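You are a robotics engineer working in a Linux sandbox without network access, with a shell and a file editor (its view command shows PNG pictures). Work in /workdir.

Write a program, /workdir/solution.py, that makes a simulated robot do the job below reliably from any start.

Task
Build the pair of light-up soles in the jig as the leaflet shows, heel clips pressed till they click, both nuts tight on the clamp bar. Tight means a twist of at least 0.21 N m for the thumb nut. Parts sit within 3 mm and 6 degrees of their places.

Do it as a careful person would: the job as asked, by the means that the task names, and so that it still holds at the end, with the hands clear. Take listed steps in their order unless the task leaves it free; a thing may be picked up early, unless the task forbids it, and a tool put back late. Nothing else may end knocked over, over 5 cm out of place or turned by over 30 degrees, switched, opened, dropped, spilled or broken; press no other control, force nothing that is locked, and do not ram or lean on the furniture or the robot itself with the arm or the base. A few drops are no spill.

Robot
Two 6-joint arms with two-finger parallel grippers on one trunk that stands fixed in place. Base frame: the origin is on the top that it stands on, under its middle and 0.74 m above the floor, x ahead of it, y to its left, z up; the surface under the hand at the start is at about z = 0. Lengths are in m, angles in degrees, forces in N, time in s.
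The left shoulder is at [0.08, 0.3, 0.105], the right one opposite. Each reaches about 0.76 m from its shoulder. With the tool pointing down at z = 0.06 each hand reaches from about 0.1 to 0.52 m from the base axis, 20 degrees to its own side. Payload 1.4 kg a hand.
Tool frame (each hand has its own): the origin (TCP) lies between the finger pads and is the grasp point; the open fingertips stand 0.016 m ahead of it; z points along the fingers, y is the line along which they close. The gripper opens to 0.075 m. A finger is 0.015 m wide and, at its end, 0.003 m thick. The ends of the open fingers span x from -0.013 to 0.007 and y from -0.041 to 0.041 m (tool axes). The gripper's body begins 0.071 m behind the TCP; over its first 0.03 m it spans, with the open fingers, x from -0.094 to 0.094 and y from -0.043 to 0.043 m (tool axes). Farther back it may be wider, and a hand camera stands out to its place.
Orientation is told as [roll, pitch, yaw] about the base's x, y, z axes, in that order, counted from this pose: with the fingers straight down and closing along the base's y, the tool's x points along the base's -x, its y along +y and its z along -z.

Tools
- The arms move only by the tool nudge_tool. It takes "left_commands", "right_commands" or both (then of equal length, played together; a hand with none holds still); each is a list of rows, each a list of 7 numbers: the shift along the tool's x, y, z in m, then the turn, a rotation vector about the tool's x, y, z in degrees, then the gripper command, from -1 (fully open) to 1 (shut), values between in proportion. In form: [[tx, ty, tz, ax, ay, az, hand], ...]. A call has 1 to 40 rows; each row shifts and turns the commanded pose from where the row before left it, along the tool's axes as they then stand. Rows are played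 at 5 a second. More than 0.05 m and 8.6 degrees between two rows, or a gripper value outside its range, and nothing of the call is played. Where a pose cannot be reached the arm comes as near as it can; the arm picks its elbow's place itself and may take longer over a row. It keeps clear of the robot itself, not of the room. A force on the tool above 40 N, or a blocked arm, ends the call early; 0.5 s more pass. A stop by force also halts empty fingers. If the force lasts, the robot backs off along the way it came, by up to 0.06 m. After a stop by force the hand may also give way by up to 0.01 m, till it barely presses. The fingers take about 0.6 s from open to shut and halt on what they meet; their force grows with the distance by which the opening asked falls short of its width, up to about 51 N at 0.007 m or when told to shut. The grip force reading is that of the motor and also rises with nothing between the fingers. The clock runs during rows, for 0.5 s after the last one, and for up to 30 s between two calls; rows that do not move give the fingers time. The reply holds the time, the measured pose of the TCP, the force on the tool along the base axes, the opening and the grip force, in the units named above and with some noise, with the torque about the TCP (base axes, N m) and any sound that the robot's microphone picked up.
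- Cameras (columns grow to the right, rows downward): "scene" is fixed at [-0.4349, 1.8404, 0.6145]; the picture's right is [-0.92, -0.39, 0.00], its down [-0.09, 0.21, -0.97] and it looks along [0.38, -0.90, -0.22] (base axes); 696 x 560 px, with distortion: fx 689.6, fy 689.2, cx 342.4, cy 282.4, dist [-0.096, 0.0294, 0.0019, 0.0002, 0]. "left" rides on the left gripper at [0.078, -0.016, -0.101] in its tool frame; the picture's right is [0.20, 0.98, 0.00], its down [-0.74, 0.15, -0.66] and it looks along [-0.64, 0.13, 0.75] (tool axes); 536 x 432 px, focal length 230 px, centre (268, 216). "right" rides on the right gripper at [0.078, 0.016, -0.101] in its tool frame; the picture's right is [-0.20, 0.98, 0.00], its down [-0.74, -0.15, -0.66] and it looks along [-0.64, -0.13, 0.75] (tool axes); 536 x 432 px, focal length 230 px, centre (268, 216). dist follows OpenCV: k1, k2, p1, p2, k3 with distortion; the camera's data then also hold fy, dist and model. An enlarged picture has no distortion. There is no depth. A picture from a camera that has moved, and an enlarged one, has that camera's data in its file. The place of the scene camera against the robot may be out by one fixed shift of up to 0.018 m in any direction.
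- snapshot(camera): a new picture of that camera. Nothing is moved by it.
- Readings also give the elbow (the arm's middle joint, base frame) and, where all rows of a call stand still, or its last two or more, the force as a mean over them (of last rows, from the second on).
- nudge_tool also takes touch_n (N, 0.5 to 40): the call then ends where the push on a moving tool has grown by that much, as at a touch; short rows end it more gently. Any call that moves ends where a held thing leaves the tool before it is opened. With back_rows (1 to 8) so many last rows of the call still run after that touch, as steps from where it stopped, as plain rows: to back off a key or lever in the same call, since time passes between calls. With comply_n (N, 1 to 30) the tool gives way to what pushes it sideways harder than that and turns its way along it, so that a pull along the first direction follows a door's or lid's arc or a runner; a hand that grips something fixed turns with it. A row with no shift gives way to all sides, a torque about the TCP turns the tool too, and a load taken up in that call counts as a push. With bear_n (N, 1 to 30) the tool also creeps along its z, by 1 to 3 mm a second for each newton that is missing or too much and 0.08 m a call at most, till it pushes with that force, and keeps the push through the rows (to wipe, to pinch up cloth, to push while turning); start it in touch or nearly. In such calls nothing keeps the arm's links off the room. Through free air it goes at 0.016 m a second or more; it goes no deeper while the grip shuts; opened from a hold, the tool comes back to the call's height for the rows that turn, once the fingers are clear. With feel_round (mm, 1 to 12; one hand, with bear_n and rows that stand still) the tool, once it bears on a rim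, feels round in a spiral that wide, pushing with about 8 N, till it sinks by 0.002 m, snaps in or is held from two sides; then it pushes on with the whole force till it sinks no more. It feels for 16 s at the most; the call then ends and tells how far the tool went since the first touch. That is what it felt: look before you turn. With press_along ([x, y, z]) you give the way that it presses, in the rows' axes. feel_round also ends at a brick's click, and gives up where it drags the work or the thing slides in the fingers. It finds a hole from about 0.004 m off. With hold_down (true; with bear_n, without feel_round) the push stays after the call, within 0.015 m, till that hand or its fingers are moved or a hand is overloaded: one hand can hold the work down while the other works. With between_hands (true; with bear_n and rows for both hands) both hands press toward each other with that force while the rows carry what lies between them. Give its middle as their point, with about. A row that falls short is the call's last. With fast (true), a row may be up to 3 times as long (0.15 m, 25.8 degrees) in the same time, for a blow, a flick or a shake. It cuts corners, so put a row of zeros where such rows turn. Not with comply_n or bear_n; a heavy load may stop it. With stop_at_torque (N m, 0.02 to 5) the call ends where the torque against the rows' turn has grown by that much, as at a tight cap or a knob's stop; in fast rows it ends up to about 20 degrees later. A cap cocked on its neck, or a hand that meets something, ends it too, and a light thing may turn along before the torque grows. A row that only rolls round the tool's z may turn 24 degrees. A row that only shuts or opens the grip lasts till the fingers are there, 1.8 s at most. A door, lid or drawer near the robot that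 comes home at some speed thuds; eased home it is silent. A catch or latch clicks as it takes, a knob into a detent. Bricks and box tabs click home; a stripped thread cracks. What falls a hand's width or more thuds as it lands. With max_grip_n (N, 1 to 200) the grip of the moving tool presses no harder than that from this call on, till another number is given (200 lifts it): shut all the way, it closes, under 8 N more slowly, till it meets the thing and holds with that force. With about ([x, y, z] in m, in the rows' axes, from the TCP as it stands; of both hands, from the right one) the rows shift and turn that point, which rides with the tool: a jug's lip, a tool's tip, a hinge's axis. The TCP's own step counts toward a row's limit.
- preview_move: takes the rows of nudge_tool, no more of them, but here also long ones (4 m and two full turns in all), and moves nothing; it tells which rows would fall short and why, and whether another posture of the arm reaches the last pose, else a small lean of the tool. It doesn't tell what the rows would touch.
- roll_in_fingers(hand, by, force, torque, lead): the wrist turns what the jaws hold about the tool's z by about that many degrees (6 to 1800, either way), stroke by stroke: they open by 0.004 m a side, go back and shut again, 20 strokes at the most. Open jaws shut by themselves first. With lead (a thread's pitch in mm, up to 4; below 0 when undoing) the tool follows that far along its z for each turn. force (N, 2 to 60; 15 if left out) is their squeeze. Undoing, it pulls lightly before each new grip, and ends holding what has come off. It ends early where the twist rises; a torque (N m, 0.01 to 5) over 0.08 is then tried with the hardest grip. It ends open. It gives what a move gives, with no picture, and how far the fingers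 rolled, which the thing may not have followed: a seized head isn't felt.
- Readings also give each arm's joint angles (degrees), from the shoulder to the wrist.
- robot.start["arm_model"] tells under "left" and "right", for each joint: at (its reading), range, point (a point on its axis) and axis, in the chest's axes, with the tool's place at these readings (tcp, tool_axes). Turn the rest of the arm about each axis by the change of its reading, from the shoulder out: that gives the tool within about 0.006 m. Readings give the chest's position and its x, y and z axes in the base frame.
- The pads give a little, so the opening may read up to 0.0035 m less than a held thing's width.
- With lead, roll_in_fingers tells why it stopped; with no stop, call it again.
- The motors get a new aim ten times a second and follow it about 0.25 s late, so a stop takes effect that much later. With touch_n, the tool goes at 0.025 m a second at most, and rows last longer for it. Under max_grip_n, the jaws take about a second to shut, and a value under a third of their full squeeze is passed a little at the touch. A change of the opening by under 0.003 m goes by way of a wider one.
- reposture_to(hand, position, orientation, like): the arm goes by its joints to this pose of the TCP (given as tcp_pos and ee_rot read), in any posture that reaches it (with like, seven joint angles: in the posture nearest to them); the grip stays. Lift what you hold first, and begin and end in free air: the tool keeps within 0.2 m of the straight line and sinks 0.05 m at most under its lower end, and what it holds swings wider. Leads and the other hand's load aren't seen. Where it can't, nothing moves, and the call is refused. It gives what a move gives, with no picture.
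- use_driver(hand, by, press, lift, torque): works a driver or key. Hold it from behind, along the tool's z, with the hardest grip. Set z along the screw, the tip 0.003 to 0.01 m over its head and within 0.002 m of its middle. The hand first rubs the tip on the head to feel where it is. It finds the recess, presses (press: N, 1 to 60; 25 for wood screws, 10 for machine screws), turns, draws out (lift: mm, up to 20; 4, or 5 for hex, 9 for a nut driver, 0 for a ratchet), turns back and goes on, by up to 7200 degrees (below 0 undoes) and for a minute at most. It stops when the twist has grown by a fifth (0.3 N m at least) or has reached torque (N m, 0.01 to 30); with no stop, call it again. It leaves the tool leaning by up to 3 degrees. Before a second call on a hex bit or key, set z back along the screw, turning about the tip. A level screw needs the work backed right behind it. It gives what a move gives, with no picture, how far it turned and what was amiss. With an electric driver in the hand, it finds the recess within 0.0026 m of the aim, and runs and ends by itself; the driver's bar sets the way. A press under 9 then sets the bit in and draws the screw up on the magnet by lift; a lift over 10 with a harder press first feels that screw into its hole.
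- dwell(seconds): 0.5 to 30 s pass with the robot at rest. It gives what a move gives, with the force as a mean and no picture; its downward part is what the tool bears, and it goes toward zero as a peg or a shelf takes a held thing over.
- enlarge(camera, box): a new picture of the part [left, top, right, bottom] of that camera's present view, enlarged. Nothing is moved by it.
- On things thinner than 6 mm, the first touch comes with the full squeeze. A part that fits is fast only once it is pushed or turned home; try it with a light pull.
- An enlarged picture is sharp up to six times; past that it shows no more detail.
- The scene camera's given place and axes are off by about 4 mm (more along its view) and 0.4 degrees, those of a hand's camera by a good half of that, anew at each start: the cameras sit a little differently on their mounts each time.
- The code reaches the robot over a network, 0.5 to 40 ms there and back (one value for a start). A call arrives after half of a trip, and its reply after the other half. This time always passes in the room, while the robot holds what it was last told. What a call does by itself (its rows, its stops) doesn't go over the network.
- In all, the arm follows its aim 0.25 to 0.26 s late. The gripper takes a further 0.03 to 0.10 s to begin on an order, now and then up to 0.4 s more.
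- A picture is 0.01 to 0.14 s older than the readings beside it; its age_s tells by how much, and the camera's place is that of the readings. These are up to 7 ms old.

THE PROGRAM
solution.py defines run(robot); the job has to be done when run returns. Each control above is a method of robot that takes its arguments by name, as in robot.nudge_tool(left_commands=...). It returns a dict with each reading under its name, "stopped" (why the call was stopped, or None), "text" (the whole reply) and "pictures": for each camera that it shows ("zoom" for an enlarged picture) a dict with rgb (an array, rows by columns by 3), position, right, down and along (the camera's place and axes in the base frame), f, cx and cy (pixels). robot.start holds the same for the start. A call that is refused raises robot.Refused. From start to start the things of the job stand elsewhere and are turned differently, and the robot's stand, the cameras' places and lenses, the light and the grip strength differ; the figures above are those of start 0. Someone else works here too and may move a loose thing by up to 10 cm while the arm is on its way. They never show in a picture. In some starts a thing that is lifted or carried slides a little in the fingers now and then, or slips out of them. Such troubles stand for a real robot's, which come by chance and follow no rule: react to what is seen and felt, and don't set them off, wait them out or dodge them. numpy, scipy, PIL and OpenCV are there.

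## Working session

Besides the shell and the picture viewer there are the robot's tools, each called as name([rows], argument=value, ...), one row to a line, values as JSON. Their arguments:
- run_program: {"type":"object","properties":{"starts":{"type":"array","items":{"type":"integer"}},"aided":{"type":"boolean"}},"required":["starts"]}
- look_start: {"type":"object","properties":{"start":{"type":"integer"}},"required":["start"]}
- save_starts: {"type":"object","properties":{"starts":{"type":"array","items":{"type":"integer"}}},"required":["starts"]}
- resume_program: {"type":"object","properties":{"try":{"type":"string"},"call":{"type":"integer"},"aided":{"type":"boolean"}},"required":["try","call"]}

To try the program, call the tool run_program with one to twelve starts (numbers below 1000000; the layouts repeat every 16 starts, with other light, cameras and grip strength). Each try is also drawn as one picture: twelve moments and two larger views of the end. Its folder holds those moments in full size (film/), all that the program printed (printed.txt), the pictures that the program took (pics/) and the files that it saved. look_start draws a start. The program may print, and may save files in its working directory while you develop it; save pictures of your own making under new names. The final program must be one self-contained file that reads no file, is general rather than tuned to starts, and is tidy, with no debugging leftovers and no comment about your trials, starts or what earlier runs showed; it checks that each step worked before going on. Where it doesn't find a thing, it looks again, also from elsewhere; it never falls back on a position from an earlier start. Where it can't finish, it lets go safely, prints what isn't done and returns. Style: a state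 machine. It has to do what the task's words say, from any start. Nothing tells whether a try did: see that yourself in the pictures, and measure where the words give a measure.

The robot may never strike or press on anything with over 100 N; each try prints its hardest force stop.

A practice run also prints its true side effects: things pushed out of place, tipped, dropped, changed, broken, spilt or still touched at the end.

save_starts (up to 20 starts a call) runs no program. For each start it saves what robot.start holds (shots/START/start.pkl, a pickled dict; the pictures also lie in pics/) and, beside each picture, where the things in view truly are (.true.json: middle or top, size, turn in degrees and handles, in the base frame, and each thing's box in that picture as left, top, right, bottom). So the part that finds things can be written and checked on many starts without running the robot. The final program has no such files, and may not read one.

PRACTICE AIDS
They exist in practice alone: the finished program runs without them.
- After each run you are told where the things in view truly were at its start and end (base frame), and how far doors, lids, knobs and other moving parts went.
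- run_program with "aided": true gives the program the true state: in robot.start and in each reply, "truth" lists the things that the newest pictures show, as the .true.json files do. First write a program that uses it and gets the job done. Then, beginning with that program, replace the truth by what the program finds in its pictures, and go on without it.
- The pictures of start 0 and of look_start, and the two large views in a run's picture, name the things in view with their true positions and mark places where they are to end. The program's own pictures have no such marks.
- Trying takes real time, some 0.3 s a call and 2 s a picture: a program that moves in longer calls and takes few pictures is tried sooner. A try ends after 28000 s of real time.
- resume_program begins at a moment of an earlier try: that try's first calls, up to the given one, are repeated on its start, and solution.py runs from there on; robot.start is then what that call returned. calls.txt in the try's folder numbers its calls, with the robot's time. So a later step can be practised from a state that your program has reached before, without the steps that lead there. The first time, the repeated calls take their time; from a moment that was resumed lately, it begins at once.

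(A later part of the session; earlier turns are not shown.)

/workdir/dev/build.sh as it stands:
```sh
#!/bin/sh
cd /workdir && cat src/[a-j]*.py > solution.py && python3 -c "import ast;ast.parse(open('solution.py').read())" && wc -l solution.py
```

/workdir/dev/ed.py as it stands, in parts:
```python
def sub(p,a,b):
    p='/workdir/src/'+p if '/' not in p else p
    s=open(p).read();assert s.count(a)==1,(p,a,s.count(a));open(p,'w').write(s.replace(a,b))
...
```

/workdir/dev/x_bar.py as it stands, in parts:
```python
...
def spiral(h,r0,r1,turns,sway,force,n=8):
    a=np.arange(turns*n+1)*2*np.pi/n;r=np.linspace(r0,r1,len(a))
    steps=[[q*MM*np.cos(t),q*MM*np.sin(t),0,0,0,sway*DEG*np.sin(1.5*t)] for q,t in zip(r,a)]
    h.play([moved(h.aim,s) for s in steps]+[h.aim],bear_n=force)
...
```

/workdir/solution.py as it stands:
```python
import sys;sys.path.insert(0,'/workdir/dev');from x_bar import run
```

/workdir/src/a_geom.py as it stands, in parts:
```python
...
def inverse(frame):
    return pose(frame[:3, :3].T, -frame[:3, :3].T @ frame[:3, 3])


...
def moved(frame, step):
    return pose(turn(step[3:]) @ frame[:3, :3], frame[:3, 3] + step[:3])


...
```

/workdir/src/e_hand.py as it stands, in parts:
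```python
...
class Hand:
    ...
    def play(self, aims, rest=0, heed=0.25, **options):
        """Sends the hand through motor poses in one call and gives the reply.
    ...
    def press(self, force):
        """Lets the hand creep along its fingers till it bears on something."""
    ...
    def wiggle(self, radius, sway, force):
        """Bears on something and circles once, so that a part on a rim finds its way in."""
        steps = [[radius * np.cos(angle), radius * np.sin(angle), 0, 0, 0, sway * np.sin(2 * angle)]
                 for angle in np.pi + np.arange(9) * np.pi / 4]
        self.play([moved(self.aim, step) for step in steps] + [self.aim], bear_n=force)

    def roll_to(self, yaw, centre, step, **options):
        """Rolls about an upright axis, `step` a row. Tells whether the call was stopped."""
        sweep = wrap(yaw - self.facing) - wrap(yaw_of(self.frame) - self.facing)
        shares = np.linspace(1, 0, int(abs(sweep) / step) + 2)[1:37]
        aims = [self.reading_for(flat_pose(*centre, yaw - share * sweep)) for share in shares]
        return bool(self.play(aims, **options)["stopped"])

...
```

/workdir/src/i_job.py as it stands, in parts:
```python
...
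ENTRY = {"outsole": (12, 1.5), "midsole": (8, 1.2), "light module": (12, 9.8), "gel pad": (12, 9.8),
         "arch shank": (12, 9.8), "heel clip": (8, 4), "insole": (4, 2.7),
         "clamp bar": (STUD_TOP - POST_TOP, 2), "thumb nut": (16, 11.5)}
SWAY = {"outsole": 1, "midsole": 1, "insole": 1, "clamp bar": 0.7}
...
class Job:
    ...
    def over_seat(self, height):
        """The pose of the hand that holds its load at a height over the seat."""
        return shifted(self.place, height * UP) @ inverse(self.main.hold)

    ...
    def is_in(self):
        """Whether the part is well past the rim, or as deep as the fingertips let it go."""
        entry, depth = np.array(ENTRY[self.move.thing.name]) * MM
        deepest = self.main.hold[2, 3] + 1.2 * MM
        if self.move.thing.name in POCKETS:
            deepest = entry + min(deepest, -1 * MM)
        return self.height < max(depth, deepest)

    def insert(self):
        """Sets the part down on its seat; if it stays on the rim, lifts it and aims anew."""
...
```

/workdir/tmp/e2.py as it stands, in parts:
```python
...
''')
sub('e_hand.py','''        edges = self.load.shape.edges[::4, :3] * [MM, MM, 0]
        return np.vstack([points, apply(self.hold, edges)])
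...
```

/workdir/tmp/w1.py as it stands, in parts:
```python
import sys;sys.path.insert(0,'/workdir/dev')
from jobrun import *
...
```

```bash
cd /workdir; cat src/i_job.py
```

```text
# ------------------------------------------------------------------------------------- the job

ORDER = ("outsole", "midsole", "light module", "gel pad", "arch shank", "heel clip", "insole",
         "clamp bar", "thumb nut")
STEPS = [(name, side) for name in ORDER for side in ((0,) if name == "clamp bar" else (1, -1))]
# Heights over a part's seat (mm): where it meets the rim, and under which it has gone in.
ENTRY = {"outsole": (12, 1.5), "midsole": (8, 1.2), "light module": (12, 9.8), "gel pad": (12, 9.8),
         "arch shank": (12, 9.8), "heel clip": (8, 4), "insole": (4, 2.7),
         "clamp bar": (STUD_TOP - POST_TOP, 2), "thumb nut": (16, 11.5)}
SWAY = {"outsole": 1, "midsole": 1, "insole": 1, "clamp bar": 0.7}
SUPPORT = {"outsole": 0.9, "midsole": 0.9, "arch shank": 0.75, "heel clip": 0.6, "thumb nut": 0.5}
TAMP_AT = {"outsole": (0, 0, 3), "midsole": (14, 0, 20), "insole": (10, 0, 4),
           **dict.fromkeys(POCKETS, (0, 0, 11.4))}
GAUGED = ("outsole", "midsole", "clamp bar")
CLOSE_BY = 25 * MM
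NUT_GAP = 43 * MM
TIGHT = 0.4
MOST_TRIES = 40
SURVEY = ((0.15, 0.11, range(75, -61, -45)), (0.23, 0.14, range(-60, 71, 26)),
          (0.33, 0.12, range(80, -61, -20)), (0.44, 0.15, range(-60, 81, 20)))
SECOND_SURVEY = ((0.18, 0.12, range(88, -61, -29)), (0.28, 0.11, range(-50, 91, 20)),
                 (0.39, 0.11, range(90, -51, -20)), (0.49, 0.12, range(-50, 71, 20)))


def stations_of(rings):
    return [(swing * DEG, reach, height) for reach, height, swings in rings for swing in swings]


class Pecks:
    """Tracks where a seat may truly be, in the hand's axes, around the place where it is seen."""
    OFFSETS = np.stack(np.meshgrid(*[np.linspace(-4, 4, 25) * MM] * 2), -1).reshape(-1, 2)

    def __init__(self):
        self.belief = np.exp(-0.5 * np.sum((self.OFFSETS / [1.3 * MM, 1.1 * MM]) ** 2, 1))

    def chance(self, offset):
        return 0.8 * np.exp(-(np.linalg.norm(self.OFFSETS - offset, axis=1) / (1.3 * MM)) ** 4)

    def best(self):
        return max(self.OFFSETS, key=lambda offset: self.belief @ self.chance(offset))

    def rule_out(self, offset, share):
        self.belief *= 1 - share * self.chance(offset)


class Job:
    """The state machine. Each state is a method that returns the name of the next one."""

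    def __init__(self, robot):
        self.robot, self.hands = robot, [Hand(robot, name) for name in HANDS]
        self.bench = self.main = self.planner = self.move = self.busy = self.lost = None
        self.built, self.tries, self.state = {}, collections.Counter(), "survey"
        self.misses, self.tamped, self.inspected = [], False, False

    def advance(self):
        """Runs the present state and gives the next one."""
        try:
            return getattr(self, self.state)()
        except (Trouble, self.robot.Refused) as trouble:
            print(f"{self.state}: {trouble}")
            self.tries[self.step] += 1
            if self.state in ("give_up", "finish"):
                return None
            return "recover" if self.tries[self.step] < MOST_TRIES else "give_up"

    @property
    def step(self):
        return next((step for step in STEPS if step not in self.built), None)

    def seat_of(self, name, side):
        """What a part rests on, and the part's pose on it."""
        jig = self.bench.jig
        if name == "outsole":
            return jig, flat_pose(0, side * SLOT * MM, (PLATE_TOP + 0.3) * MM)
        if name == "clamp bar":
            return jig, flat_pose(STUD[0] * MM, 0, POST_TOP * MM, np.pi / 2)
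        if name == "thumb nut":
            return jig, flat_pose(STUD[0] * MM, side * STUD[1] * MM, BAR_TOP * MM)
        if name == "midsole":
            return self.built["outsole", side], flat_pose(0, 0, 3.2 * MM)
        if name in POCKETS:
            place = (POCKETS[name][0], -0.5 * side, MIDSOLE_TOP - 12)
        elif name == "heel clip":
            place = (-66.2, -0.45 * side, MIDSOLE_TOP - 7.3)
        else:
            place = (0, 0, MIDSOLE_TOP)
        return self.built["midsole", side], pose(None, np.array(place) * MM)

    # ------------------------------------------------------------------------------- moving about

    def park(self, hand):
        goal = hand.within_reach(hand.polar(60 * DEG, 0.2, 0.15))
        self.go(hand, goal) if self.bench else hand.travel(goal)

    def use(self, hand):
        """Gets the other hand out of the way."""
        if self.busy not in (None, hand):
            self.park(self.busy)
        self.busy = hand

    def go(self, hand, goal):
        """Takes the lowest way to a pose that keeps hand and load clear of everything."""
        chart, routes = self.bench.heights(hand.load, margin=12 * MM), []
        for height in np.array([45, 65, 85, 110]) * MM:
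            start, end = hand.raised(hand.frame, height), hand.raised(goal, height)
            for route in ([start, end], [start, hand.drawn_in(start), hand.drawn_in(end), end]):
                routes.append((self.bench.headroom(chart, hand.swept(route)), route))
            if max(room for room, _ in routes) > 15 * MM:
                break
        route = max(routes, key=lambda entry: min(entry[0], 15 * MM))[1]
        hand.travel(*route, goal)

    def back_off(self, hand, distance):
        hand.slide(hand.within_reach(hand.frame @ flat_pose(0, 0, distance)), pace=8 * MM)

    # ------------------------------------------------------------------------------------ looking

    def look(self, hand, points):
        view = hand.view()
        hand.enlarge(view, points)
        return view

    def sweep(self, hand, stations):
        """Takes a picture from each of some places over the bench."""
        views = []
        for station in stations:
            goal = hand.within_reach(hand.polar(*station))
            if not self.bench:
                hand.travel(goal, pace=40 * MM)
            elif self.bench.headroom(self.bench.heights(), apply(goal, hand.outline())) > 10 * MM:
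                self.go(hand, goal)
            views.append(hand.view())
        return views

    def lookouts(self):
        """Hands, with places to look from: around a lost part first, then over the whole bench."""
        hands = self.hands
        if self.lost:
            hands = sorted(hands, key=lambda hand: self.lost.distance(hand.foot))
            x, y, _ = self.lost.frame[:3, 3] - hands[0].foot
            swing, reach = hands[0].side * np.arctan2(y, x), np.hypot(x, y)
            for ahead, asides in ((0.0, [0]), (-0.08, [-0.07, 0.07]), (0.05, [0.08, -0.08])):
                yield hands[0], [(swing + aside / reach, np.clip(reach + ahead, 0.15, 0.49), 0.11)
                                 for aside in asides]
        for hand in hands:
            yield hand, stations_of(SECOND_SURVEY)

    def gauge_load(self, view):
        """Measures how the part sits in the fingers."""
        hand, to_camera = view.hand, inverse(view.hand.mount)
        fit = fit_with_care(view.pictures, [(hand.load.shape, to_camera @ hand.hold)], to_camera,
                            [5 * MM, 1 * MM, 1.2 * MM, 1 * DEG, 4 * DEG, 2 * DEG], 3 * MM,
                            [(slid, 0) for slid in (0, 3, -3, 6, -6, 9, -9)])
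        if fit.support < 0.65:
            raise Trouble(f"the {hand.load.name} does not sit right in the fingers")
        hand.hold = hand.mount @ fit.frame @ hand.hold

    def gauge(self, view, things, doubt, reach, guess=None):
        """Fits things in the jig as one, minding what hides them.

        Gives the fit and the pose in which the first of them is seen; `guess` is where to begin.
        """
        hand, to_camera, middle = view.hand, inverse(view.camera), self.bench.jig.frame[:3, 3]
        shift = np.eye(4) if guess is None else guess @ inverse(things[0].frame)
        bodies = [(thing.shape, to_camera @ shift @ thing.frame) for thing in things]
        others = [(other.shape, to_camera @ other.frame) for other in self.bench.things
                  if other not in (*things, hand.load) and other.distance(middle) < 0.25]
        if hand.load:
            others.append((hand.load.shape, inverse(hand.mount) @ hand.hold))
        fit = fit_edges(view.pictures, bodies, bodies[0][1],
                        np.array(doubt) * ([MM] * 3 + [DEG] * 3), reach, others)
        return fit, view.camera @ fit.frame

    def restack(self):
        for thing in self.built.values():
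            thing.frame = thing.base.frame @ thing.seat

    def is_slot_bare(self, side):
        slot = apply(self.bench.jig.frame, (0, side * SLOT * MM, 0))
        return all(thing.distance(slot) > CLOSE_BY for thing in self.bench.things
                   if thing.name == "outsole" and thing is not self.main.load)

    def gauge_jig(self, view):
        """Measures where the jig stands as seen from here."""
        jig = self.bench.jig
        jig.shape = jig_shape(tuple(side for side in (1, -1) if self.is_slot_bare(side)))
        stack = [thing for thing in self.built.values() if thing.name in GAUGED]
        fit, frame = self.gauge(view, [jig] + stack, [3, 3, 1.5, 0.4, 0.4, 0.6], 5 * MM)
        if stack and self.move.base is jig:
            jig.frame = frame
            self.restack()
            fit, frame = self.gauge(view, [jig], [1.5, 1.5, 0.8, 0.2, 0.2, 0.3], 3 * MM)
        if fit.support < 0.6:
            raise Trouble("the jig does not look as it should")
        seen = inverse(view.frame) @ frame
        view.hand.calibration.learn(view.joints, seen, fit.spread, 0.0, jig)
        jig.frame = view.frame @ seen
        self.restack()

    def gauge_part(self, view, thing):
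        """Measures where a built-in part lies within its play."""
        fit, frame = self.gauge(view, [thing], [1.5, 1.5, 0.4, 0.2, 0.2, 1.5], 3 * MM)
        if fit.support < 0.6:
            raise Trouble(f"the {thing.name} in the jig does not look as it should")
        self.note_seat(thing, frame)

    def note_seat(self, thing, frame):
        thing.seat = laid_down(inverse(thing.base.frame) @ frame, thing.seat[2, 3])
        self.restack()

    def gauge_base(self, view):
        self.gauge_jig(view)
        if self.move.base.name == "midsole" and self.move.thing.name != "insole":
            self.gauge_part(view, self.move.base)

    def spot(self, view, thing):
        """Measures a loose part anew where it is expected. Tells whether it is there."""
        fit, seen = measure(view, thing, 5 * MM, itertools.product((0, 3, -3), repeat=2))
        if fit.support < 0.9 or not is_genuine(view, thing, seen):
            second = recognise(view, thing.name, thing.frame[:2, 3], 15 * MM, thing.frame[2, 3],
                               True, [thing.form])
            if second and (second[1].support > fit.support or not is_genuine(view, thing, seen)):
                _, fit, seen = second
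        if fit.support < 0.75 or not is_genuine(view, thing, seen):
            return False
        take_in(view, thing, fit, seen)
        view.hand.calibration.forget(thing)
        return True

    # --------------------------------------------------------------------------- states: fetching

    def survey(self):
        """Each hand looks the bench over, finds the parts and learns its own errors from them."""
        for hand in self.hands:
            self.park(hand)
        views, found = {}, {}
        for hand in self.hands:
            views[hand] = self.sweep(hand, stations_of(SURVEY))
            hand.travel(hand.drawn_in(hand.frame))
            self.park(hand)
            hand.find_mount(views[hand])
            found[hand] = take_stock(views[hand])
        jigs = [(thing.distance(hand.foot), i) for i, hand in enumerate(self.hands)
                for thing in found[hand] if thing.name == "jig"]
        if not jigs:
            raise Trouble("the jig is nowhere to be seen")
        self.main, helper = self.hands[min(jigs)[1]], self.hands[1 - min(jigs)[1]]
        join_worlds(helper, found[helper], found[self.main])
        things = []
        sightings = [(thing.merit - thing.distance(hand.foot), thing)
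                     for hand in self.hands for thing in found[hand]]
        for _, thing in sorted(sightings, key=lambda sighting: -sighting[0]):
            kin = [other for other in things if other.name == thing.name]
            if len(kin) < COUNTS[thing.name] and all(
                    other.distance(thing.frame[:3, 3]) > 25 * MM for other in kin):
                things.append(thing)
        self.bench = Bench(things, sum(views.values(), []))
        self.planner = Planner(self.bench, [self.main, helper], self.main)
        return "choose"

    def choose(self):
        """Picks the part for the next step and plans its move."""
        if self.step is None:
            return "finish"
        self.tries[self.step] += 1
        if self.tries[self.step] > MOST_TRIES:
            return "give_up"
        base, seat = self.seat_of(*self.step)
        middle, self.move = (base.frame @ seat)[:3, 3], None
        loose = [thing for thing in self.bench.things
                 if thing.serves_for(*self.step) and not thing.base]
        thing = self.lost or min(loose, key=lambda thing: thing.distance(middle), default=None)
        if not thing:
            return "search"
        if thing.distance(middle) < CLOSE_BY and not (self.inspected or thing.shape.tipped):
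            self.prepare(self.planner.revisit, thing)
            return "inspect"
        if self.lost or self.is_phantom(thing):
            self.lost = thing
            return "search"
        self.prepare(self.planner.plan, thing)
        return "approach"

    def prepare(self, plan, thing):
        """Makes a plan for a part the present move."""
        base, seat = self.seat_of(*self.step)
        try:
            self.move = None
            self.move = plan(thing, base.frame @ seat)
        except Trouble:
            self.miss(thing)
            raise
        self.move.base, self.move.seat = base, inverse(base.frame) @ self.move.goal

    def miss(self, thing):
        self.misses.append(thing.frame[:3, 3])
        self.lost = thing

    def is_phantom(self, thing):
        """Whether the hands have come for a part in vain at this place before, and again."""
        return sum(thing.distance(miss) < 12 * MM for miss in self.misses) > 1

    def is_twin(self, thing):
        """Whether a sighting may be of the other part of a pair, whose place is known."""
        if thing.name in SOLES and thing.merit > 0.92:
            return False
        apart = np.clip(thing.shape.radius, 20 * MM, 40 * MM)
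        return any(other.distance(thing.frame[:3, 3]) < apart for other in self.bench.things
                   if other.name == thing.name and other is not self.lost)

    def search(self):
        """Looks for a part that was moved, has slipped from the fingers or was overlooked."""
        name, side = self.step
        for hand, stations in self.lookouts():
            self.use(hand)
            hand.opening = WIDE_OPEN
            views, found = self.sweep(hand, stations), []
< truncated lines 320-358 >
..., 0, 0, turned - shift[5]])
        as_planned = np.linalg.norm(shift[:3]) < 10 * MM and abs(turned) < 10 * DEG
        return "grip" if as_planned else "choose"

    def grip(self):
        hand, thing, grasp = self.move.hand, self.move.thing, self.move.grasp
        goal, slack = shifted(self.move.grip_frame, self.move.slack * UP), self.move.slack
        self.inspected = self.tamped = False
        hand.slide(goal @ Planner.BACK_OFF)
        hand.settle(goal @ Planner.BACK_OFF, 1 * MM, 2 * MM, tries=3)
        hand.slide(goal, pace=6 * MM)
        hand.settle(goal, 1 * MM, 0.8 * MM, tries=7)
        if slack or (thing.name == "insole" and goal[2, 3] < 8 * MM):
            hand.press(2)
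        if hand.frame[2, 3] > goal[2, 3] + 3 * MM:
            raise Trouble(f"the fingers did not get down beside the {thing.name}")
        hand.shut()
        if not grasp.fits(hand.gap):
            if hand.gap < grasp.width:
                self.misses.append(thing.frame[:3, 3])
            raise Trouble(f"the fingers missed the {thing.name}")
        hand.load, hand.hold = thing, inverse(hand.frame) @ thing.frame
        hand.hold[1, 3] = inverse(grasp.frame)[1, 3]
        hand.slide(goal @ Planner.BACK_OFF, pace=8 * MM, rest=0)
        return "fit" if self.move.final else "ferry"

    def ferry(self):
        """Sets the part down on the bench, where it can be taken with a better grasp."""
        hand, thing = self.move.hand, self.move.thing
        goal = self.move.goal @ self.move.grasp.landing.frame
        self.go(hand, hand.raised(goal, 18 * MM))
        hand.slide(hand.raised(goal, 3 * MM), pace=6 * MM)
        hand.press(3)
        thing.frame, thing.lies_level = laid_down(hand.frame @ hand.hold), True
        thing.failures.clear()
        hand.release(self.move.gap)
        hand.slide(goal @ Planner.BACK_OFF)
        if self.move.grasp.landing is not self.move.grasp:
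            self.lost = thing
        return "choose"

    # ---------------------------------------------------------------------------- states: fitting

    @property
    def place(self):
        return self.move.base.frame @ self.move.seat

    def over_seat(self, height):
        """The pose of the hand that holds its load at a height over the seat."""
        return shifted(self.place, height * UP) @ inverse(self.main.hold)

    def take_aim(self):
        """Measures the load and its seat in one view."""
        hand = self.main
        view = self.look(hand, np.vstack([hand.load.corners(self.place),
                                          hand.load.corners(hand.frame @ hand.hold)]))
        self.gauge_load(view)
        self.gauge_base(view)

    def fit(self):
        """Brings the part over its seat and takes aim, once from afar and once from close by."""
        hand, entry = self.main, ENTRY[self.move.thing.name][0] * MM
        self.go(hand, hand.within_reach(self.over_seat(entry + 25 * MM)))
        self.take_aim()
        hand.slide(hand.within_reach(self.over_seat(entry + 5 * MM)), pace=6 * MM, rest=2)
        self.take_aim()
        hand.sounds = ""
        return "insert"

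    @property
    def height(self):
        """How high the load is over its seat."""
        return difference(self.over_seat(0), self.main.frame)[2]

    def is_in(self):
        """Whether the part is well past the rim, or as deep as the fingertips let it go."""
        entry, depth = np.array(ENTRY[self.move.thing.name]) * MM
        deepest = self.main.hold[2, 3] + 1.2 * MM
        if self.move.thing.name in POCKETS:
            deepest = entry + min(deepest, -1 * MM)
        return self.height < max(depth, deepest)

    def insert(self):
        """Sets the part down on its seat; if it stays on the rim, lifts it and aims anew."""
        hand, name, pecks = self.main, self.move.thing.name, Pecks()
        entry = ENTRY[name][0] * MM
        halfway = entry - 4 * MM
        for _ in range(10):
            goal = self.over_seat(entry + 2 * MM) @ flat_pose(*pecks.best())
            hand.settle(goal, 0.4 * MM, 1.2 * MM, 0.3 * DEG)
            hand.press(4)
            touch = (inverse(self.over_seat(entry)) @ hand.frame)[:2, 3]
            for force, under in ((4, np.inf), (6, halfway)):
                if not self.is_in() and self.height < under:
                    hand.wiggle(3 * MM, SWAY.get(name, 2) * DEG, force)
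                    hand.press(force)
            if self.is_in():
                return {"heel clip": "snap", "thumb nut": "screw"}.get(name, "let_go")
            pecks.rule_out(touch, 0.4 if self.height < halfway else 1.0)
            self.aim_anew()
        raise Trouble(f"the {name} does not go in")

    def aim_anew(self):
        hand, above = self.main, (ENTRY[self.move.thing.name][0] + 5) * MM
        hand.slide(shifted(hand.frame, (above + 1 * MM - self.height) * UP), pace=4 * MM)
        hand.settle(self.over_seat(above), 1.2 * MM, 1.2 * MM, 0.6 * DEG, tries=2)
        self.take_aim()

    def snap(self):
        """Presses a heel clip harder and harder till it is heard to click."""
        hand = self.main
        for force in (8, 13, 18, 24):
            hand.press(force)
            if hand.heard_click:
                return "let_go"
        self.move.presses += 1
        if self.move.presses < 3:
            self.aim_anew()
            return "insert"
        hand.load.form, hand.load.shape = "on its head", SHAPES["heel clip", "on its head"]
        raise Trouble("the heel clip does not click; it may be upside down")

    def let_go(self):
        hand = self.main
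        hand.press(7)
        above = self.over_seat(45 * MM)
        self.move.thing.frame = self.place
        hand.release(hand.gap + (20 if hand.load.name == "insole" else 9) * MM)
        hand.slide(hand.within_reach(above), rest=2)
        return "check"

    def take_nut(self, force):
        """Rolls back over the nut and grips it. Gives its axis and the yaw that ends the stroke."""
        hand, centre = self.main, self.place[:3, 3] + 8 * MM * UP
        yaws = hand.facing + np.arange(100, -101, -5) * DEG
        room = hand.calibration.room(np.array([flat_pose(*centre, yaw) for yaw in yaws]))
        yaws = yaws[room > min(2 * DEG, np.median(room) - 1 * DEG)]
        yaws = max(np.split(yaws, np.flatnonzero(np.diff(yaws) < -6 * DEG) + 1), key=len)
        hand.roll_to(yaws[0], centre, 18 * DEG, fast=True)
        hand.settle(flat_pose(*centre, yaws[0]), 1.5 * MM, 1.5 * MM, 1.5 * DEG, tries=2)
        hand.shut(force)
        if not self.move.grasp.fits(hand.gap):
            raise Trouble("the thumb nut is not on its stud")
        return centre, yaws[-1]

    def screw(self):
        """Runs the nut down its stud, stroke by stroke, till it meets the bar."""
        hand, turned = self.main, 0.0
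        if hand.load:
            hand.load.frame, self.move.on_stud = self.place, True
            hand.release(NUT_GAP)
        while turned < 10 * 360 * DEG:
            centre, end = self.take_nut(28)
            turned += max(wrap(yaw_of(hand.frame) - end - np.pi) + np.pi, 30 * DEG)
            stopped = hand.roll_to(end, centre, 14 * DEG, fast=True, stop_at_torque=0.12)
            self.open_off_nut()
            if stopped:
                return "tighten"
        raise Trouble("the thumb nut does not run down")

    def open_off_nut(self):
        if not self.move.grasp.fits(self.main.gap):
            raise Trouble("the fingers slid off the thumb nut")
        self.main.open(NUT_GAP)

    def tighten(self):
        """Turns the nut on with the hardest grip till it answers twice with enough twist."""
        hand, twists = self.main, [0.0, 0.0]
        self.take_nut(200)
        while min(twists[-2:]) < TIGHT and len(twists) < 40 and self.move.grasp.fits(hand.gap):
            hand.play([hand.aim @ flat_pose(0, 0, 0, -1.5 * DEG)], rest=2, max_grip_n=200)
            twists.append(hand.twist)
        self.open_off_nut()
        if min(twists[-2:]) < TIGHT:
            self.tries[self.step] += 1
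            return "screw" if self.tries[self.step] < MOST_TRIES else "give_up"
        self.back_off(hand, 40 * MM)
        return "check"

    def find_nut(self):
        """Looks whether a nut that the fingers have lost is still on its stud."""
        hand, nut = self.main, self.move.thing
        above = flat_pose(*self.place[:3, 3] + 50 * MM * UP, hand.facing)
        hand.slide(hand.within_reach(above), rest=2)
        view = self.look(hand, nut.corners(self.place))
        self.gauge_base(view)
        nut.frame = shifted(self.place, 4 * MM * UP)
        if self.gauge(view, [nut], [1, 1, 4, 1, 1, 1], 5 * MM)[0].in_colour < 0.55:
            self.lost, self.move = nut, None
            return "search"
        goal = flat_pose(*self.place[:3, 3] + 8 * MM * UP, hand.facing)
        hand.slide(goal @ Planner.BACK_OFF)
        hand.settle(goal @ Planner.BACK_OFF, 1.5 * MM, 2 * MM, 1.5 * DEG)
        hand.slide(goal, pace=6 * MM)
        return "screw"

    def check(self):
        """Looks whether the part has come to lie in its place."""
        hand, thing = self.main, self.move.thing
        view = self.look(hand, thing.corners())
        self.gauge_base(view)
        thing.frame = self.place
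        fit, frame = self.gauge(view, [thing], [1.5, 1.5, 0.4, 0.2, 0.2, 1.5], 3 * MM)
        miss = difference(self.place, frame)
        needed = 0.4 if self.tamped and thing.name in POCKETS else SUPPORT.get(thing.name, 0.8)
        if fit.support < needed or fit.in_colour < 0.35 or np.linalg.norm(miss[:2]) > 2.6 * MM:
            if self.may_tamp:
                return "tamp"
            raise Trouble(f"the {thing.name} does not sit in its place")
        thing.base, thing.seat, thing.lies_level = self.move.base, self.move.seat, False
        self.built[self.step], self.misses, self.inspected, hand.sounds = thing, [], False, ""
        if thing.name in GAUGED:
            self.note_seat(thing, frame)
        return "choose"

    @property
    def may_tamp(self):
        return self.move.thing.name in TAMP_AT and not self.tamped

    def tamp(self):
        """Presses a part home with the shut fingertips and feels whether it lies deep enough."""
        hand, thing = self.main, self.move.thing
        self.tamped, self.inspected, hand.opening = True, False, 4 * MM
        above = hand.frame
        point = apply(self.place, np.array(TAMP_AT[thing.name]) * MM)
        goal = pose(self.over_seat(0)[:3, :3], point + 14 * MM * UP)
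        hand.slide(shifted(goal, 12 * MM * UP), goal, pace=6 * MM)
        hand.settle(goal, 1 * MM, 2 * MM, tries=2)
        hand.press(5)
        hand.wiggle(2 * MM, 0, 5)
        proud = hand.frame[2, 3] - point[2]
        hand.slide(goal, above)
        hand.open(self.move.gap)
        if abs(proud) > 2.5 * MM:
            raise Trouble(f"the {thing.name} is not felt to lie in its place")
        return "check"

    # --------------------------------------------------------------------------- states: setbacks

    def recover(self):
        """Backs off after a setback; a part that is still held goes to a free spot."""
        hand, move = self.busy, self.move
        if not self.bench:
            return "survey"
        if not move:
            return "choose"
        if move.on_stud:
            hand.open(NUT_GAP)
            self.back_off(hand, 35 * MM)
            return "find_nut"
        thing = move.thing
        thing.failures[hand.name, move.grasp.label] += 1
        if hand.load and move.grasp.fits(hand.gap):
            self.back_off(hand, 25 * MM)
            self.planner.set_down([move], move.onward)
            return "ferry"
        if hand.load:
            thing.frame = laid_down(hand.frame @ hand.hold)
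            self.lost, hand.load = thing, None
        thing.lies_level &= thing.frame[2, 3] == level_of(thing.name, thing.frame)
        self.move = None
        hand.open(move.gap)
        self.back_off(hand, 30 * MM)
        return "choose"

    def find_on_place(self, view, thing):
        """The pose of a part that lies in its place, on the rim or half in; None if it does not."""
        entry, sightings = ENTRY[thing.name][0], []
        pitch, roll = np.minimum(entry / np.ptp(thing.shape.outline, axis=0), 20 * DEG)
        for height, *tilt in ((0, 0, 0), (1, 0, 0), (0.5, roll, 0), (0.5, -roll, 0),
                              (0.5, 0, pitch), (0.5, 0, -pitch)):
            guess = self.place @ pose(turn([*tilt, 0]), height * entry * MM * UP)
            fit, frame = self.gauge(view, [thing], [3, 3, 2, 4, 4, 4], 4 * MM, guess)
            if is_genuine(view, thing, inverse(view.frame) @ frame):
                sightings.append((fit.in_colour + 0.03 * (height == 0), frame))
        merit, frame = max(sightings, key=lambda sighting: sighting[0], default=(0, None))
        return frame if merit > 0.58 else None

    def inspect(self):
        """Looks how a part has come to lie over its place; takes it up again if it is not in."""
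        hand, thing = self.main, self.move.thing
        self.inspected, hand.hold = True, inverse(self.move.grasp.frame)
        self.hover(self.over_seat(0))
        view = self.look(hand, thing.corners(self.place))
        self.gauge_base(view)
        frame = self.find_on_place(view, thing)
        if frame is None:
            return "choose"
        thing.frame, thing.lies_level, self.lost = frame, False, None
        is_over = thing.distance(self.place[:3, 3]) < 3 * MM
        if thing.name in POCKETS:
            is_cocked = tilt_of(frame) > 5 * DEG and thing.shape.colour != "black"
            if is_over and self.may_tamp and not is_cocked:
                return "tamp"
        elif thing.name in ("heel clip", "thumb nut"):
            if hand.heard_click:
                return "check"
        elif is_over and (thing.corners() - thing.corners(self.place))[:, 2].max() < 3 * MM:
            return "check"
        self.prepare(self.planner.plan, thing)
        self.hover(self.move.grip_frame)
        return "grip"

    def give_up(self):
        """Sets down what is held and says what is left undone."""
        undone = [{1: "left ", -1: "right ", 0: ""}[side] + name
                  for name, side in STEPS if (name, side) not in self.built]
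        print("Not done: " + ", ".join(undone))
        hand = self.busy
        if hand and hand.load:
            try:
                if self.recover() == "ferry":
                    self.ferry()
            except (Trouble, self.robot.Refused):
                hand.press(3)
                hand.release(hand.gap + 9 * MM)
        elif hand and hand.opening < hand.gap - 1 * MM:
            hand.open(hand.gap + 9 * MM)
        return "finish"

    def finish(self):
        if self.busy:
            self.park(self.busy)
        if self.step is None:
            print("Both soles are built and clamped.")


def run(robot):
    job = Job(robot)
    while job.state:
        job.state = job.advance()
```

```bash
cd /workdir; cp -r src bak/src12; cat > tmp/e1.py <<'EOF'
import sys;sys.path.insert(0,'/workdir/dev')
from ed import sub
sub('e_hand.py','''    def roll_to(self, yaw, centre, step, **options):''','''    def spiral(self, radius, sway, force):
        """Bears on something and circles three times, ever wider, to find a hole."""
        angles, radii = np.linspace([0, 3 * MM], [6 * np.pi, radius], 25).T
        steps = [[far * np.cos(angle), far * np.sin(angle), 0, 0, 0, sway * np.sin(1.5 * angle)]
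                 for angle, far in zip(angles, radii)]
        self.play([moved(self.aim, step) for step in steps] + [self.aim], bear_n=force)

    def roll_to(self, yaw, centre, step, **options):''')
sub('i_job.py','''            hand.press(4)
            touch = (inverse(self.over_seat(entry)) @ hand.frame)[:2, 3]
            for force, under in ((4, np.inf), (6, halfway)):
                if not self.is_in() and self.height < under:
                    hand.wiggle(3 * MM, SWAY.get(name, 2) * DEG, force)
                    hand.press(force)
''','''            hand.press(force)
            touch = (inverse(self.over_seat(entry)) @ hand.frame)[:2, 3]
            if not self.is_in():
                if name == "clamp bar":
                    hand.spiral(8 * MM, 1.2 * DEG, force)
                else:
                    hand.wiggle(3 * MM, sway, force)
                hand.press(force)
            if not self.is_in() and self.height < halfway:
                hand.wiggle(3 * MM, sway, 1.5 * force)
                hand.press(1.5 * force)
''')
sub('i_job.py','''        entry = ENTRY[name][0] * MM
        halfway = entry - 4 * MM
''','''        entry, sway = ENTRY[name][0] * MM, SWAY.get(name, 2) * DEG
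        halfway, force = entry - 4 * MM, 2 if name == "clamp bar" else 4
''')
EOF
cat dev/ed.py; python3 tmp/e1.py; python3 dev/lint.py; grep -n "STUD_TOP\|POST_TOP" src/c_models.py | head -3; grep -h "RES" runs/044*/*/log.txt 2>/dev/null | head -30; ls; ls runs | tail -3
```

```text
def sub(p,a,b):
    p='/workdir/src/'+p if '/' not in p else p
    s=open(p).read();assert s.count(a)==1,(p,a,s.count(a));open(p,'w').write(s.replace(a,b))
def between(p,a,b,new):
    p='/workdir/src/'+p if '/' not in p else p
    s=open(p).read();i=s.index(a);j=s.index(b,i) if b else len(s);open(p,'w').write(s[:i]+new+s[j:])
unused def run
21:PLATE_TOP, POST_TOP, BAR_TOP, STUD_TOP = 12.0, 40.5, 52.3, 66.3
47:        jig.edge(circle(22.2, stud), POST_TOP - 0.3, LIGHT_PAINT)
48:        jig.solid((circle(22, stud), PLATE_TOP, POST_TOP - 0.3))
bak
dev
pics
runs
shots
solution.py
src
start0
tmp
044_start117
044_start123
044_start135
```

```bash
cd /workdir; cat > tmp/e1.py <<'EOF'
import sys;sys.path.insert(0,'/workdir/dev')
from ed import sub
sub('i_job.py','''                if name == "clamp bar":
                    hand.spiral''','''                if name == "clamp bar" and self.height > halfway:
                    hand.spiral''')
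EOF
python3 tmp/e1.py; grep -h "RES" runs/044*/log.txt | head -60; cat runs/044_start117/printed.txt | tail -8; dev/build.sh; cp solution.py bak/sol_full_045.py; cat dev/sol_dev.py
```

```text
RES direct True rel [-0.11  0.81 27.76  0.15  0.03 -0.01] -0.7
RES A False rel [-0.69 -0.77 27.09 -0.15  0.05  0.08] 26.4
RES B True rel [-0.16  0.55 28.41  0.12  0.11 -0.01] 1.1
RES A False rel [-0.33  0.97 27.27  0.24  0.06  0.18] 26.3
RES direct True rel [ 0.48  0.07 26.6   0.22  0.03  0.05] -0.7
RES B False rel [-0.33  0.34 27.26 -0.01  0.13  0.11] 26.3
RES C True rel [-0.41 -0.14 28.82  0.15 -0.08 -0.  ] -0.2
RES A True rel [ 0.19  0.56 28.73 -0.11 -0.06  0.05] -0.7
RES B True rel [ 0.03  0.13 28.81  0.21  0.26 -0.04] -0.4
RES C True rel [-0.87 -0.42 28.27 -0.2   0.   -0.01] -0.2
RES A False rel [ 0.04  0.05 27.72 -0.19 -0.04  0.26] 26.6
RES direct True rel [ 0.61  0.41 27.44 -0.05 -0.13  0.01] -0.8
RES B False rel [-1.12 -1.39 28.25 -0.07  0.05  0.14] 26.5
RES C True rel [ 0.31 -0.59 29.23  0.04 -0.21  0.08] -0.4
RES A True rel [-0.1  -0.43 28.66 -0.11 -0.04 -0.08] -0.5
RES B True rel [ 1.49 -0.31 27.84 -0.14 -0.1   0.17] -0.5
RES C True rel [-0.58  1.24 27.63  0.1  -0.09  0.07] -0.4
RES A False rel [ 0.15 -0.17 29.23 -0.15  0.07 -0.05] 26.5
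RES B False rel [-0.16 -0.65 28.49 -0.22 -0.16  0.18] 26.4
RES C True rel [ 0.06 -0.42 27.96  0.09  0.06 -0.01] -0.7
RES A False rel [-0.91  0.06 27.52 -0.02 -0.07 -0.02] 26.7
RES B True rel [ 0.17  0.04 27.31 -0.13 -0.04  0.08] -0.1
RES C True rel [-0.36 -0.03 28.23 -0.01 -0.06  0.18] 0.3
RES A False rel [ 0.12  0.15 27.82  0.14  0.11  0.02] 7.5
RES B True rel [ 0.26  0.58 27.5   0.26 -0.06 -0.1 ] -0.4
RES C True rel [ 0.2  -0.48 28.58 -0.    0.21  0.06] 0.0
RES direct True rel [ 0.47 -0.7  27.22  0.08  0.02 -0.2 ] -0.3
RES A False rel [ 0.89 -0.74 27.52  0.15  0.21  0.03] 25.1
RES B True rel [-0.01 -0.22 26.89  0.14  0.06 -0.07] -0.5
RES C True rel [-0.33  0.11 27.37  0.11  0.02  0.05] -0.3
RES direct True rel [ 0.35  0.27 28.25  0.06  0.02  0.09] -0.9
RES A False rel [-0.71 -0.65 27.62 -0.06  0.02  0.09] 26.8
RES direct True rel [ 0.42 -0.05 27.14 -0.05 -0.16 -0.13] -0.2
RES direct True rel [ 0.07  0.31 28.86 -0.14 -0.15  0.16] -0.0
RES direct True rel [-0.29 -0.98 25.87 -0.13  0.07 -0.06] -0.5
RES A False rel [ 0.64  1.04 28.29  0.22 -0.07 -0.04] 26.1
RES direct True rel [ 0.01 -0.38 26.68 -0.17 -0.08  0.1 ] -0.2
RES B True rel [ 0.34  0.36 27.8  -0.02  0.02 -0.08] 0.1
RES direct True rel [ 0.13 -0.11 27.36 -0.07  0.17 -0.15] -0.2
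RES C True rel [-0.71 -0.15 28.75  0.12 -0.01 -0.18] -0.2
RES A True rel [-0.93  0.75 27.96  0.22 -0.07  0.13] -0.5
RES direct True rel [-0.14 -0.33 28.59  0.09  0.01 -0.1 ] -0.8
RES B True rel [-0.21 -0.2  28.06  0.23 -0.05 -0.07] 0.1
RES direct True rel [ 0.13 -0.28 27.47  0.02  0.3  -0.01] -0.3
RES C True rel [ 0.49  0.87 27.85  0.    0.09 -0.08] 0.3
RES direct True rel [-1.34 -0.99 27.34  0.21 -0.14 -0.07] -0.4
RES direct True rel [-0.59 -0.22 27.34  0.03  0.24 -0.09] -0.1
RES A True rel [-0.24 -0.37 28.32  0.01 -0.03 -0.19] -0.2
RES direct True rel [ 0.71 -0.92 27.56 -0.07  0.31 -0.11] -0.7
RES B False rel [-0.61  0.93 27.57  0.16  0.15  0.04] 24.7
RES direct True rel [ 0.06  0.32 29.23  0.06  0.01  0.03] 0.3
RES direct True rel [-0.68 -0.64 27.6   0.06 -0.16  0.06] -0.1
RES C True rel [-0.32  0.1  28.15 -0.09 -0.01 -0.13] -0.4
RES direct True rel [-0.7  -0.51 27.98  0.   -0.08 -0.05] -0.2
RES direct True rel [ 0.19 -0.32 27.7  -0.09  0.05  0.04] -0.6
RES A False rel [-0.23  0.48 28.19  0.1   0.   -0.09] 25.3
RES direct True rel [-0.04 -0.36 29.06  0.23 -0.1   0.1 ] 0.3
RES B True rel [ 0.46  0.65 27.85  0.06  0.04 -0.03] -0.1
RES direct True rel [ 0.11 -0.24 27.85  0.05 -0.   -0.06] -0.7
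RES direct True rel [ 0.12 -0.46 26.83  0.27  0.05 -0.13] -0.7
{'direct': [1, 1, 1, 1, 1, 1, 1, 1, 1, 1, 1, 1, 1, 1, 1, 1, 1, 1], 'A': [0, 1, 1, 0], 'B': [1, 1, 0, 1], 'C': [1, 1, 1, 1]}
2584 solution.py
import sys
sys.path.insert(0,'/workdir/dev')
from jobrun import *
def run(robot):
    drive(robot)
```

run_program(starts=[137,138,139,140,141,142])

```text
start 137: the program ran to its end; ended at 1434 s after 1031 calls; force stops 0; side effects: none; picture: runs/045_start137/film.png
truly, at the start (base frame, m): lilac outsole middle [0.203, -0.335, 0.006], turned 89.0 degrees; white midsole middle [0.251, 0.162, 0.012], turned -89.0 degrees; light module middle [0.486, 0.112, 0.006], turned -129.0 degrees; arch shank middle [0.409, 0.114, 0.006], turned -72.0 degrees; gel pad middle [0.218, 0.35, 0.006], turned -72.0 degrees; pink insole middle [0.267, 0.256, 0.02], turned -91.0 degrees; lilac outsole middle [0.226, 0.059, 0.006], turned -89.0 degrees; white midsole middle [0.227, -0.467, 0.012], turned -96.0 degrees; light module middle [0.376, -0.358, 0.006], turned 0.0 degrees; arch shank middle [0.392, -0.437, 0.006], turned -76.0 degrees; gel pad middle [0.319, -0.597, 0.006], turned -17.0 degrees; pink insole middle [0.184, -0.569, 0.02], turned -91.0 degrees; clamp bar middle [0.427, -0.16, 0.006], turned 87.0 degrees; heel clip middle [0.525, 0.192, 0.01], turned 77.0 degrees; thumb nut middle [0.617, 0.058, 0.008], turned -162.0 degrees; heel clip middle [0.491, -0.469, 0.01], turned 30.0 degrees
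truly, at the end (base frame, m): lilac outsole middle [0.279, -0.096, 0.018], turned -90.0 degrees; white midsole middle [0.278, -0.096, 0.027], turned -90.0 degrees; pink insole middle [0.278, -0.097, 0.038], turned -90.0 degrees; lilac outsole middle [0.279, -0.205, 0.018], turned -90.0 degrees; white midsole middle [0.278, -0.205, 0.027], turned -90.0 degrees; pink insole middle [0.277, -0.206, 0.038], turned -91.0 degrees; clamp bar middle [0.315, -0.151, 0.046], turned 90.0 degrees; thumb nut middle [0.315, -0.028, 0.06], turned 172.0 degrees; heel clip middle [0.212, -0.204, 0.038], turned -91.0 degrees; thumb nut middle [0.315, -0.272, 0.06], turned -88.0 degrees; insole rest middle [0.184, -0.568, 0.009], turned -91.0 degrees; insole rest middle [0.267, 0.255, 0.009], turned -91.0 degrees
Both soles are built and clamped.

start 138: the program ran to its end; ended at 1578 s after 1035 calls; force stops 0; side effects: none; picture: runs/045_start138/film.png
truly, at the start (base frame, m): lilac outsole middle [0.292, -0.352, 0.006], turned -90.0 degrees; white midsole middle [0.258, 0.166, 0.012], turned -94.0 degrees; light module middle [0.56, 0.125, 0.006], turned 136.0 degrees; arch shank middle [0.48, 0.091, 0.006], turned -128.0 degrees; gel pad middle [0.433, 0.345, 0.006], turned 105.0 degrees; pink insole middle [0.269, 0.302, 0.02], turned -126.0 degrees; lilac outsole middle [0.305, 0.054, 0.006], turned -93.0 degrees; white midsole middle [0.32, -0.465, 0.012], turned -90.0 degrees; light module middle [0.541, -0.555, 0.006], turned 51.0 degrees; arch shank middle [0.53, -0.406, 0.006], turned -104.0 degrees; gel pad middle [0.474, -0.575, 0.006], turned -32.0 degrees; pink insole middle [0.228, -0.593, 0.02], turned -58.0 degrees; clamp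 bar middle [0.49, -0.087, 0.006], turned 82.0 degrees; heel clip middle [0.419, 0.265, 0.01], turned -70.0 degrees; thumb nut middle [0.52, 0.203, 0.008], turned -178.0 degrees; heel clip middle [0.399, -0.697, 0.01], turned -35.0 degrees
truly, at the end (base frame, m): lilac outsole middle [0.331, -0.095, 0.018], turned -90.0 degrees; white midsole middle [0.331, -0.095, 0.027], turned -90.0 degrees; pink insole middle [0.331, -0.095, 0.038], turned -89.0 degrees; lilac outsole middle [0.331, -0.205, 0.018], turned -90.0 degrees; white midsole middle [0.331, -0.205, 0.027], turned -90.0 degrees; pink insole middle [0.33, -0.204, 0.038], turned -90.0 degrees; clamp bar middle [0.366, -0.15, 0.046], turned 90.0 degrees; heel clip middle [0.264, -0.096, 0.038], turned -90.0 degrees; thumb nut middle [0.365, -0.028, 0.06], turned 61.0 degrees; heel clip middle [0.265, -0.204, 0.038], turned -91.0 degrees; thumb nut middle [0.365, -0.272, 0.06], turned 175.0 degrees; insole rest middle [0.228, -0.593, 0.009], turned -58.0 degrees; insole rest middle [0.269, 0.302, 0.009], turned -126.0 degrees
Both soles are built and clamped.

start 139: the program ran to its end; ended at 1444 s after 923 calls; force stops 0; side effects: none; picture: runs/045_start139/film.png
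truly, at the start (base frame, m): lilac outsole middle [0.236, 0.099, 0.006], turned -93.0 degrees; white midsole middle [0.368, 0.628, 0.012], turned -93.0 degrees; light module middle [0.492, 0.783, 0.006], turned -66.0 degrees; arch shank middle [0.487, 0.434, 0.006], turned -112.0 degrees; gel pad middle [0.18, 0.666, 0.006], turned -110.0 degrees; pink insole middle [0.317, 0.72, 0.02], turned -90.0 degrees; lilac outsole middle [0.305, 0.504, 0.006], turned -93.0 degrees; white midsole middle [0.21, -0.029, 0.012], turned -92.0 degrees; light module middle [0.391, -0.038, 0.006], turned 151.0 degrees; arch shank middle [0.408, 0.028, 0.006], turned -69.0 degrees; gel pad middle [0.536, 0.026, 0.006], turned -103.0 degrees; pink insole middle [0.305, -0.154, 0.02], turned -109.0 degrees; clamp bar middle [0.48, 0.214, 0.006], turned -89.0 degrees; heel clip middle [0.549, 0.631, 0.01], turned -13.0 degrees; thumb nut middle [0.509, 0.497, 0.008], turned 93.0 degrees; heel clip middle [0.533, -0.22, 0.01], turned 63.0 degrees
truly, at the end (base frame, m): lilac outsole middle [0.329, 0.355, 0.018], turned -90.0 degrees; white midsole middle [0.328, 0.355, 0.027], turned -90.0 degrees; pink insole middle [0.327, 0.355, 0.038], turned -91.0 degrees; lilac outsole middle [0.329, 0.246, 0.018], turned -90.0 degrees; white midsole middle [0.328, 0.246, 0.027], turned -90.0 degrees; pink insole middle [0.327, 0.246, 0.038], turned -90.0 degrees; clamp bar middle [0.365, 0.299, 0.046], turned 90.0 degrees; heel clip middle [0.261, 0.355, 0.038], turned -90.0 degrees; thumb nut middle [0.365, 0.422, 0.06], turned -44.0 degrees; heel clip middle [0.262, 0.247, 0.038], turned -89.0 degrees; thumb nut middle [0.365, 0.178, 0.06], turned 138.0 degrees; insole rest middle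 [0.317, 0.719, 0.009], turned -90.0 degrees; insole rest middle [0.305, -0.153, 0.009], turned -109.0 degrees
fit: the outsole has slipped from the left hand
ferry: the outsole has slipped from the left hand
ferry: the outsole has slipped from the left hand
ferry: the outsole has slipped from the left hand
ferry: the heel clip has slipped from the right hand
Both soles are built and clamped.

start 140: the program ran to its end; ended at 1412 s after 901 calls; force stops 0; side effects: none; picture: runs/045_start140/film.png
truly, at the start (base frame, m): lilac outsole middle [0.305, -0.354, 0.006], turned -86.0 degrees; white midsole middle [0.283, 0.16, 0.012], turned -84.0 degrees; light module middle [0.47, 0.041, 0.006], turned 6.0 degrees; arch shank middle [0.432, 0.095, 0.006], turned -73.0 degrees; gel pad middle [0.461, 0.162, 0.006], turned 5.0 degrees; pink insole middle [0.327, 0.284, 0.02], turned -108.0 degrees; lilac outsole middle [0.29, 0.057, 0.006], turned -92.0 degrees; white midsole middle [0.228, -0.454, 0.012], turned -86.0 degrees; light module middle [0.508, -0.615, 0.006], turned -50.0 degrees; arch shank middle [0.511, -0.344, 0.006], turned -57.0 degrees; gel pad middle [0.451, -0.497, 0.006], turned -129.0 degrees; pink insole middle [0.252, -0.594, 0.02], turned -102.0 degrees; clamp bar middle [0.492, -0.156, 0.006], turned -101.0 degrees; heel clip middle [0.556, 0.248, 0.01], turned 81.0 degrees; thumb nut middle [0.459, 0.325, 0.008], turned -175.0 degrees; heel clip middle [0.381, -0.617, 0.01], turned -89.0 degrees
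truly, at the end (base frame, m): lilac outsole middle [0.33, -0.096, 0.018], turned -90.0 degrees; white midsole middle [0.33, -0.095, 0.027], turned -90.0 degrees; pink insole middle [0.331, -0.096, 0.038], turned -89.0 degrees; lilac outsole middle [0.33, -0.204, 0.018], turned -91.0 degrees; white midsole middle [0.33, -0.204, 0.027], turned -91.0 degrees; pink insole middle [0.33, -0.203, 0.038], turned -90.0 degrees; clamp bar middle [0.366, -0.15, 0.046], turned -90.0 degrees; heel clip middle [0.264, -0.096, 0.038], turned -90.0 degrees; thumb nut middle [0.365, -0.272, 0.06], turned 6.0 degrees; heel clip middle [0.263, -0.202, 0.038], turned -92.0 degrees; thumb nut middle [0.365, -0.028, 0.06], turned -42.0 degrees; insole rest middle [0.252, -0.593, 0.009], turned -102.0 degrees; insole rest middle [0.327, 0.283, 0.009], turned -108.0 degrees
fit: the thumb nut has slipped from the right hand
screw: the thumb nut is not on its stud
Both soles are built and clamped.

start 141: the program ran to its end; ended at 1324 s after 910 calls; force stops 0; side effects: none; picture: runs/045_start141/film.png
truly, at the start (base frame, m): lilac outsole middle [0.255, -0.354, 0.006], turned -86.0 degrees; white midsole middle [0.233, 0.161, 0.012], turned -89.0 degrees; light module middle [0.434, 0.042, 0.006], turned 67.0 degrees; arch shank middle [0.437, -0.012, 0.006], turned -78.0 degrees; gel pad middle [0.385, 0.178, 0.006], turned -58.0 degrees; pink insole middle [0.247, 0.288, 0.02], turned -87.0 degrees; lilac outsole middle [0.255, 0.054, 0.006], turned -93.0 degrees; white midsole middle [0.233, -0.452, 0.012], turned -90.0 degrees; light module middle [0.485, -0.432, 0.006], turned -54.0 degrees; arch shank middle [0.428, -0.386, 0.006], turned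 -82.0 degrees; gel pad middle [0.353, -0.609, 0.006], turned -77.0 degrees; pink insole middle [0.16, -0.559, 0.02], turned -87.0 degrees; clamp bar middle [0.421, -0.217, 0.006], turned -92.0 degrees; heel clip middle [0.396, 0.318, 0.01], turned -121.0 degrees; thumb nut middle [0.468, 0.128, 0.008], turned -142.0 degrees; heel clip middle [0.49, -0.594, 0.01], turned 44.0 degrees
truly, at the end (base frame, m): lilac outsole middle [0.278, -0.095, 0.018], turned -90.0 degrees; white midsole middle [0.278, -0.096, 0.027], turned -90.0 degrees; pink insole middle [0.279, -0.096, 0.038], turned -89.0 degrees; lilac outsole middle [0.28, -0.205, 0.018], turned -90.0 degrees; white midsole middle [0.28, -0.206, 0.027], turned -90.0 degrees; pink insole middle [0.279, -0.205, 0.038], turned -91.0 degrees; clamp bar middle [0.316, -0.151, 0.046], turned -90.0 degrees; thumb nut middle [0.315, -0.028, 0.06], turned -163.0 degrees; heel clip middle [0.213, -0.205, 0.038], turned -91.0 degrees; thumb nut middle [0.315, -0.272, 0.06], turned -105.0 degrees; insole rest middle [0.16, -0.559, 0.009], turned -87.0 degrees; insole rest middle [0.247, 0.287, 0.009], turned -87.0 degrees
Both soles are built and clamped.

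start 142: the program ran to its end; ended at 1594 s after 1056 calls; force stops 0; side effects: none; picture: runs/045_start142/film.png
truly, at the start (base frame, m): lilac outsole middle [0.255, -0.354, 0.006], turned -86.0 degrees; white midsole middle [0.529, 0.162, 0.012], turned 0.0 degrees; light module middle [0.423, 0.155, 0.006], turned -120.0 degrees; arch shank middle [0.428, 0.102, 0.006], turned -108.0 degrees; gel pad middle [0.4, 0.228, 0.006], turned 22.0 degrees; pink insole middle [0.224, 0.268, 0.02], turned -66.0 degrees; lilac outsole middle [0.273, 0.105, 0.006], turned 132.0 degrees; white midsole middle [0.254, -0.459, 0.012], turned -95.0 degrees; light module middle [0.478, -0.421, 0.006], turned -57.0 degrees; arch shank middle [0.419, -0.43, 0.006], turned -79.0 degrees; gel pad middle [0.406, -0.347, 0.006], turned -6.0 degrees; pink insole middle [0.249, -0.575, 0.02], turned -108.0 degrees; clamp bar middle [0.428, -0.136, 0.006], turned -87.0 degrees; heel clip middle [0.441, 0.295, 0.01], turned 8.0 degrees; thumb nut middle [0.405, 0.045, 0.008], turned 158.0 degrees; heel clip middle [0.468, -0.561, 0.01], turned -103.0 degrees
truly, at the end (base frame, m): lilac outsole middle [0.28, -0.095, 0.018], turned -90.0 degrees; white midsole middle [0.28, -0.095, 0.027], turned -90.0 degrees; pink insole middle [0.279, -0.095, 0.038], turned -90.0 degrees; lilac outsole middle [0.28, -0.205, 0.018], turned -90.0 degrees; white midsole middle [0.28, -0.205, 0.027], turned -91.0 degrees; pink insole middle [0.28, -0.204, 0.038], turned -91.0 degrees; clamp bar middle [0.316, -0.151, 0.046], turned 90.0 degrees; heel clip middle [0.213, -0.095, 0.038], turned -91.0 degrees; thumb nut middle [0.315, -0.028, 0.06], turned 48.0 degrees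; heel clip middle [0.213, -0.203, 0.038], turned -91.0 degrees; thumb nut middle [0.315, -0.272, 0.06], turned 107.0 degrees; insole rest middle [0.25, -0.575, 0.009], turned -108.0 degrees; insole rest middle [0.224, 0.267, 0.009], turned -66.0 degrees
fit: the outsole has slipped from the right hand
ferry: the heel clip has slipped from the left hand
fit: the clamp bar has slipped from the right hand
Both soles are built and clamped.
```

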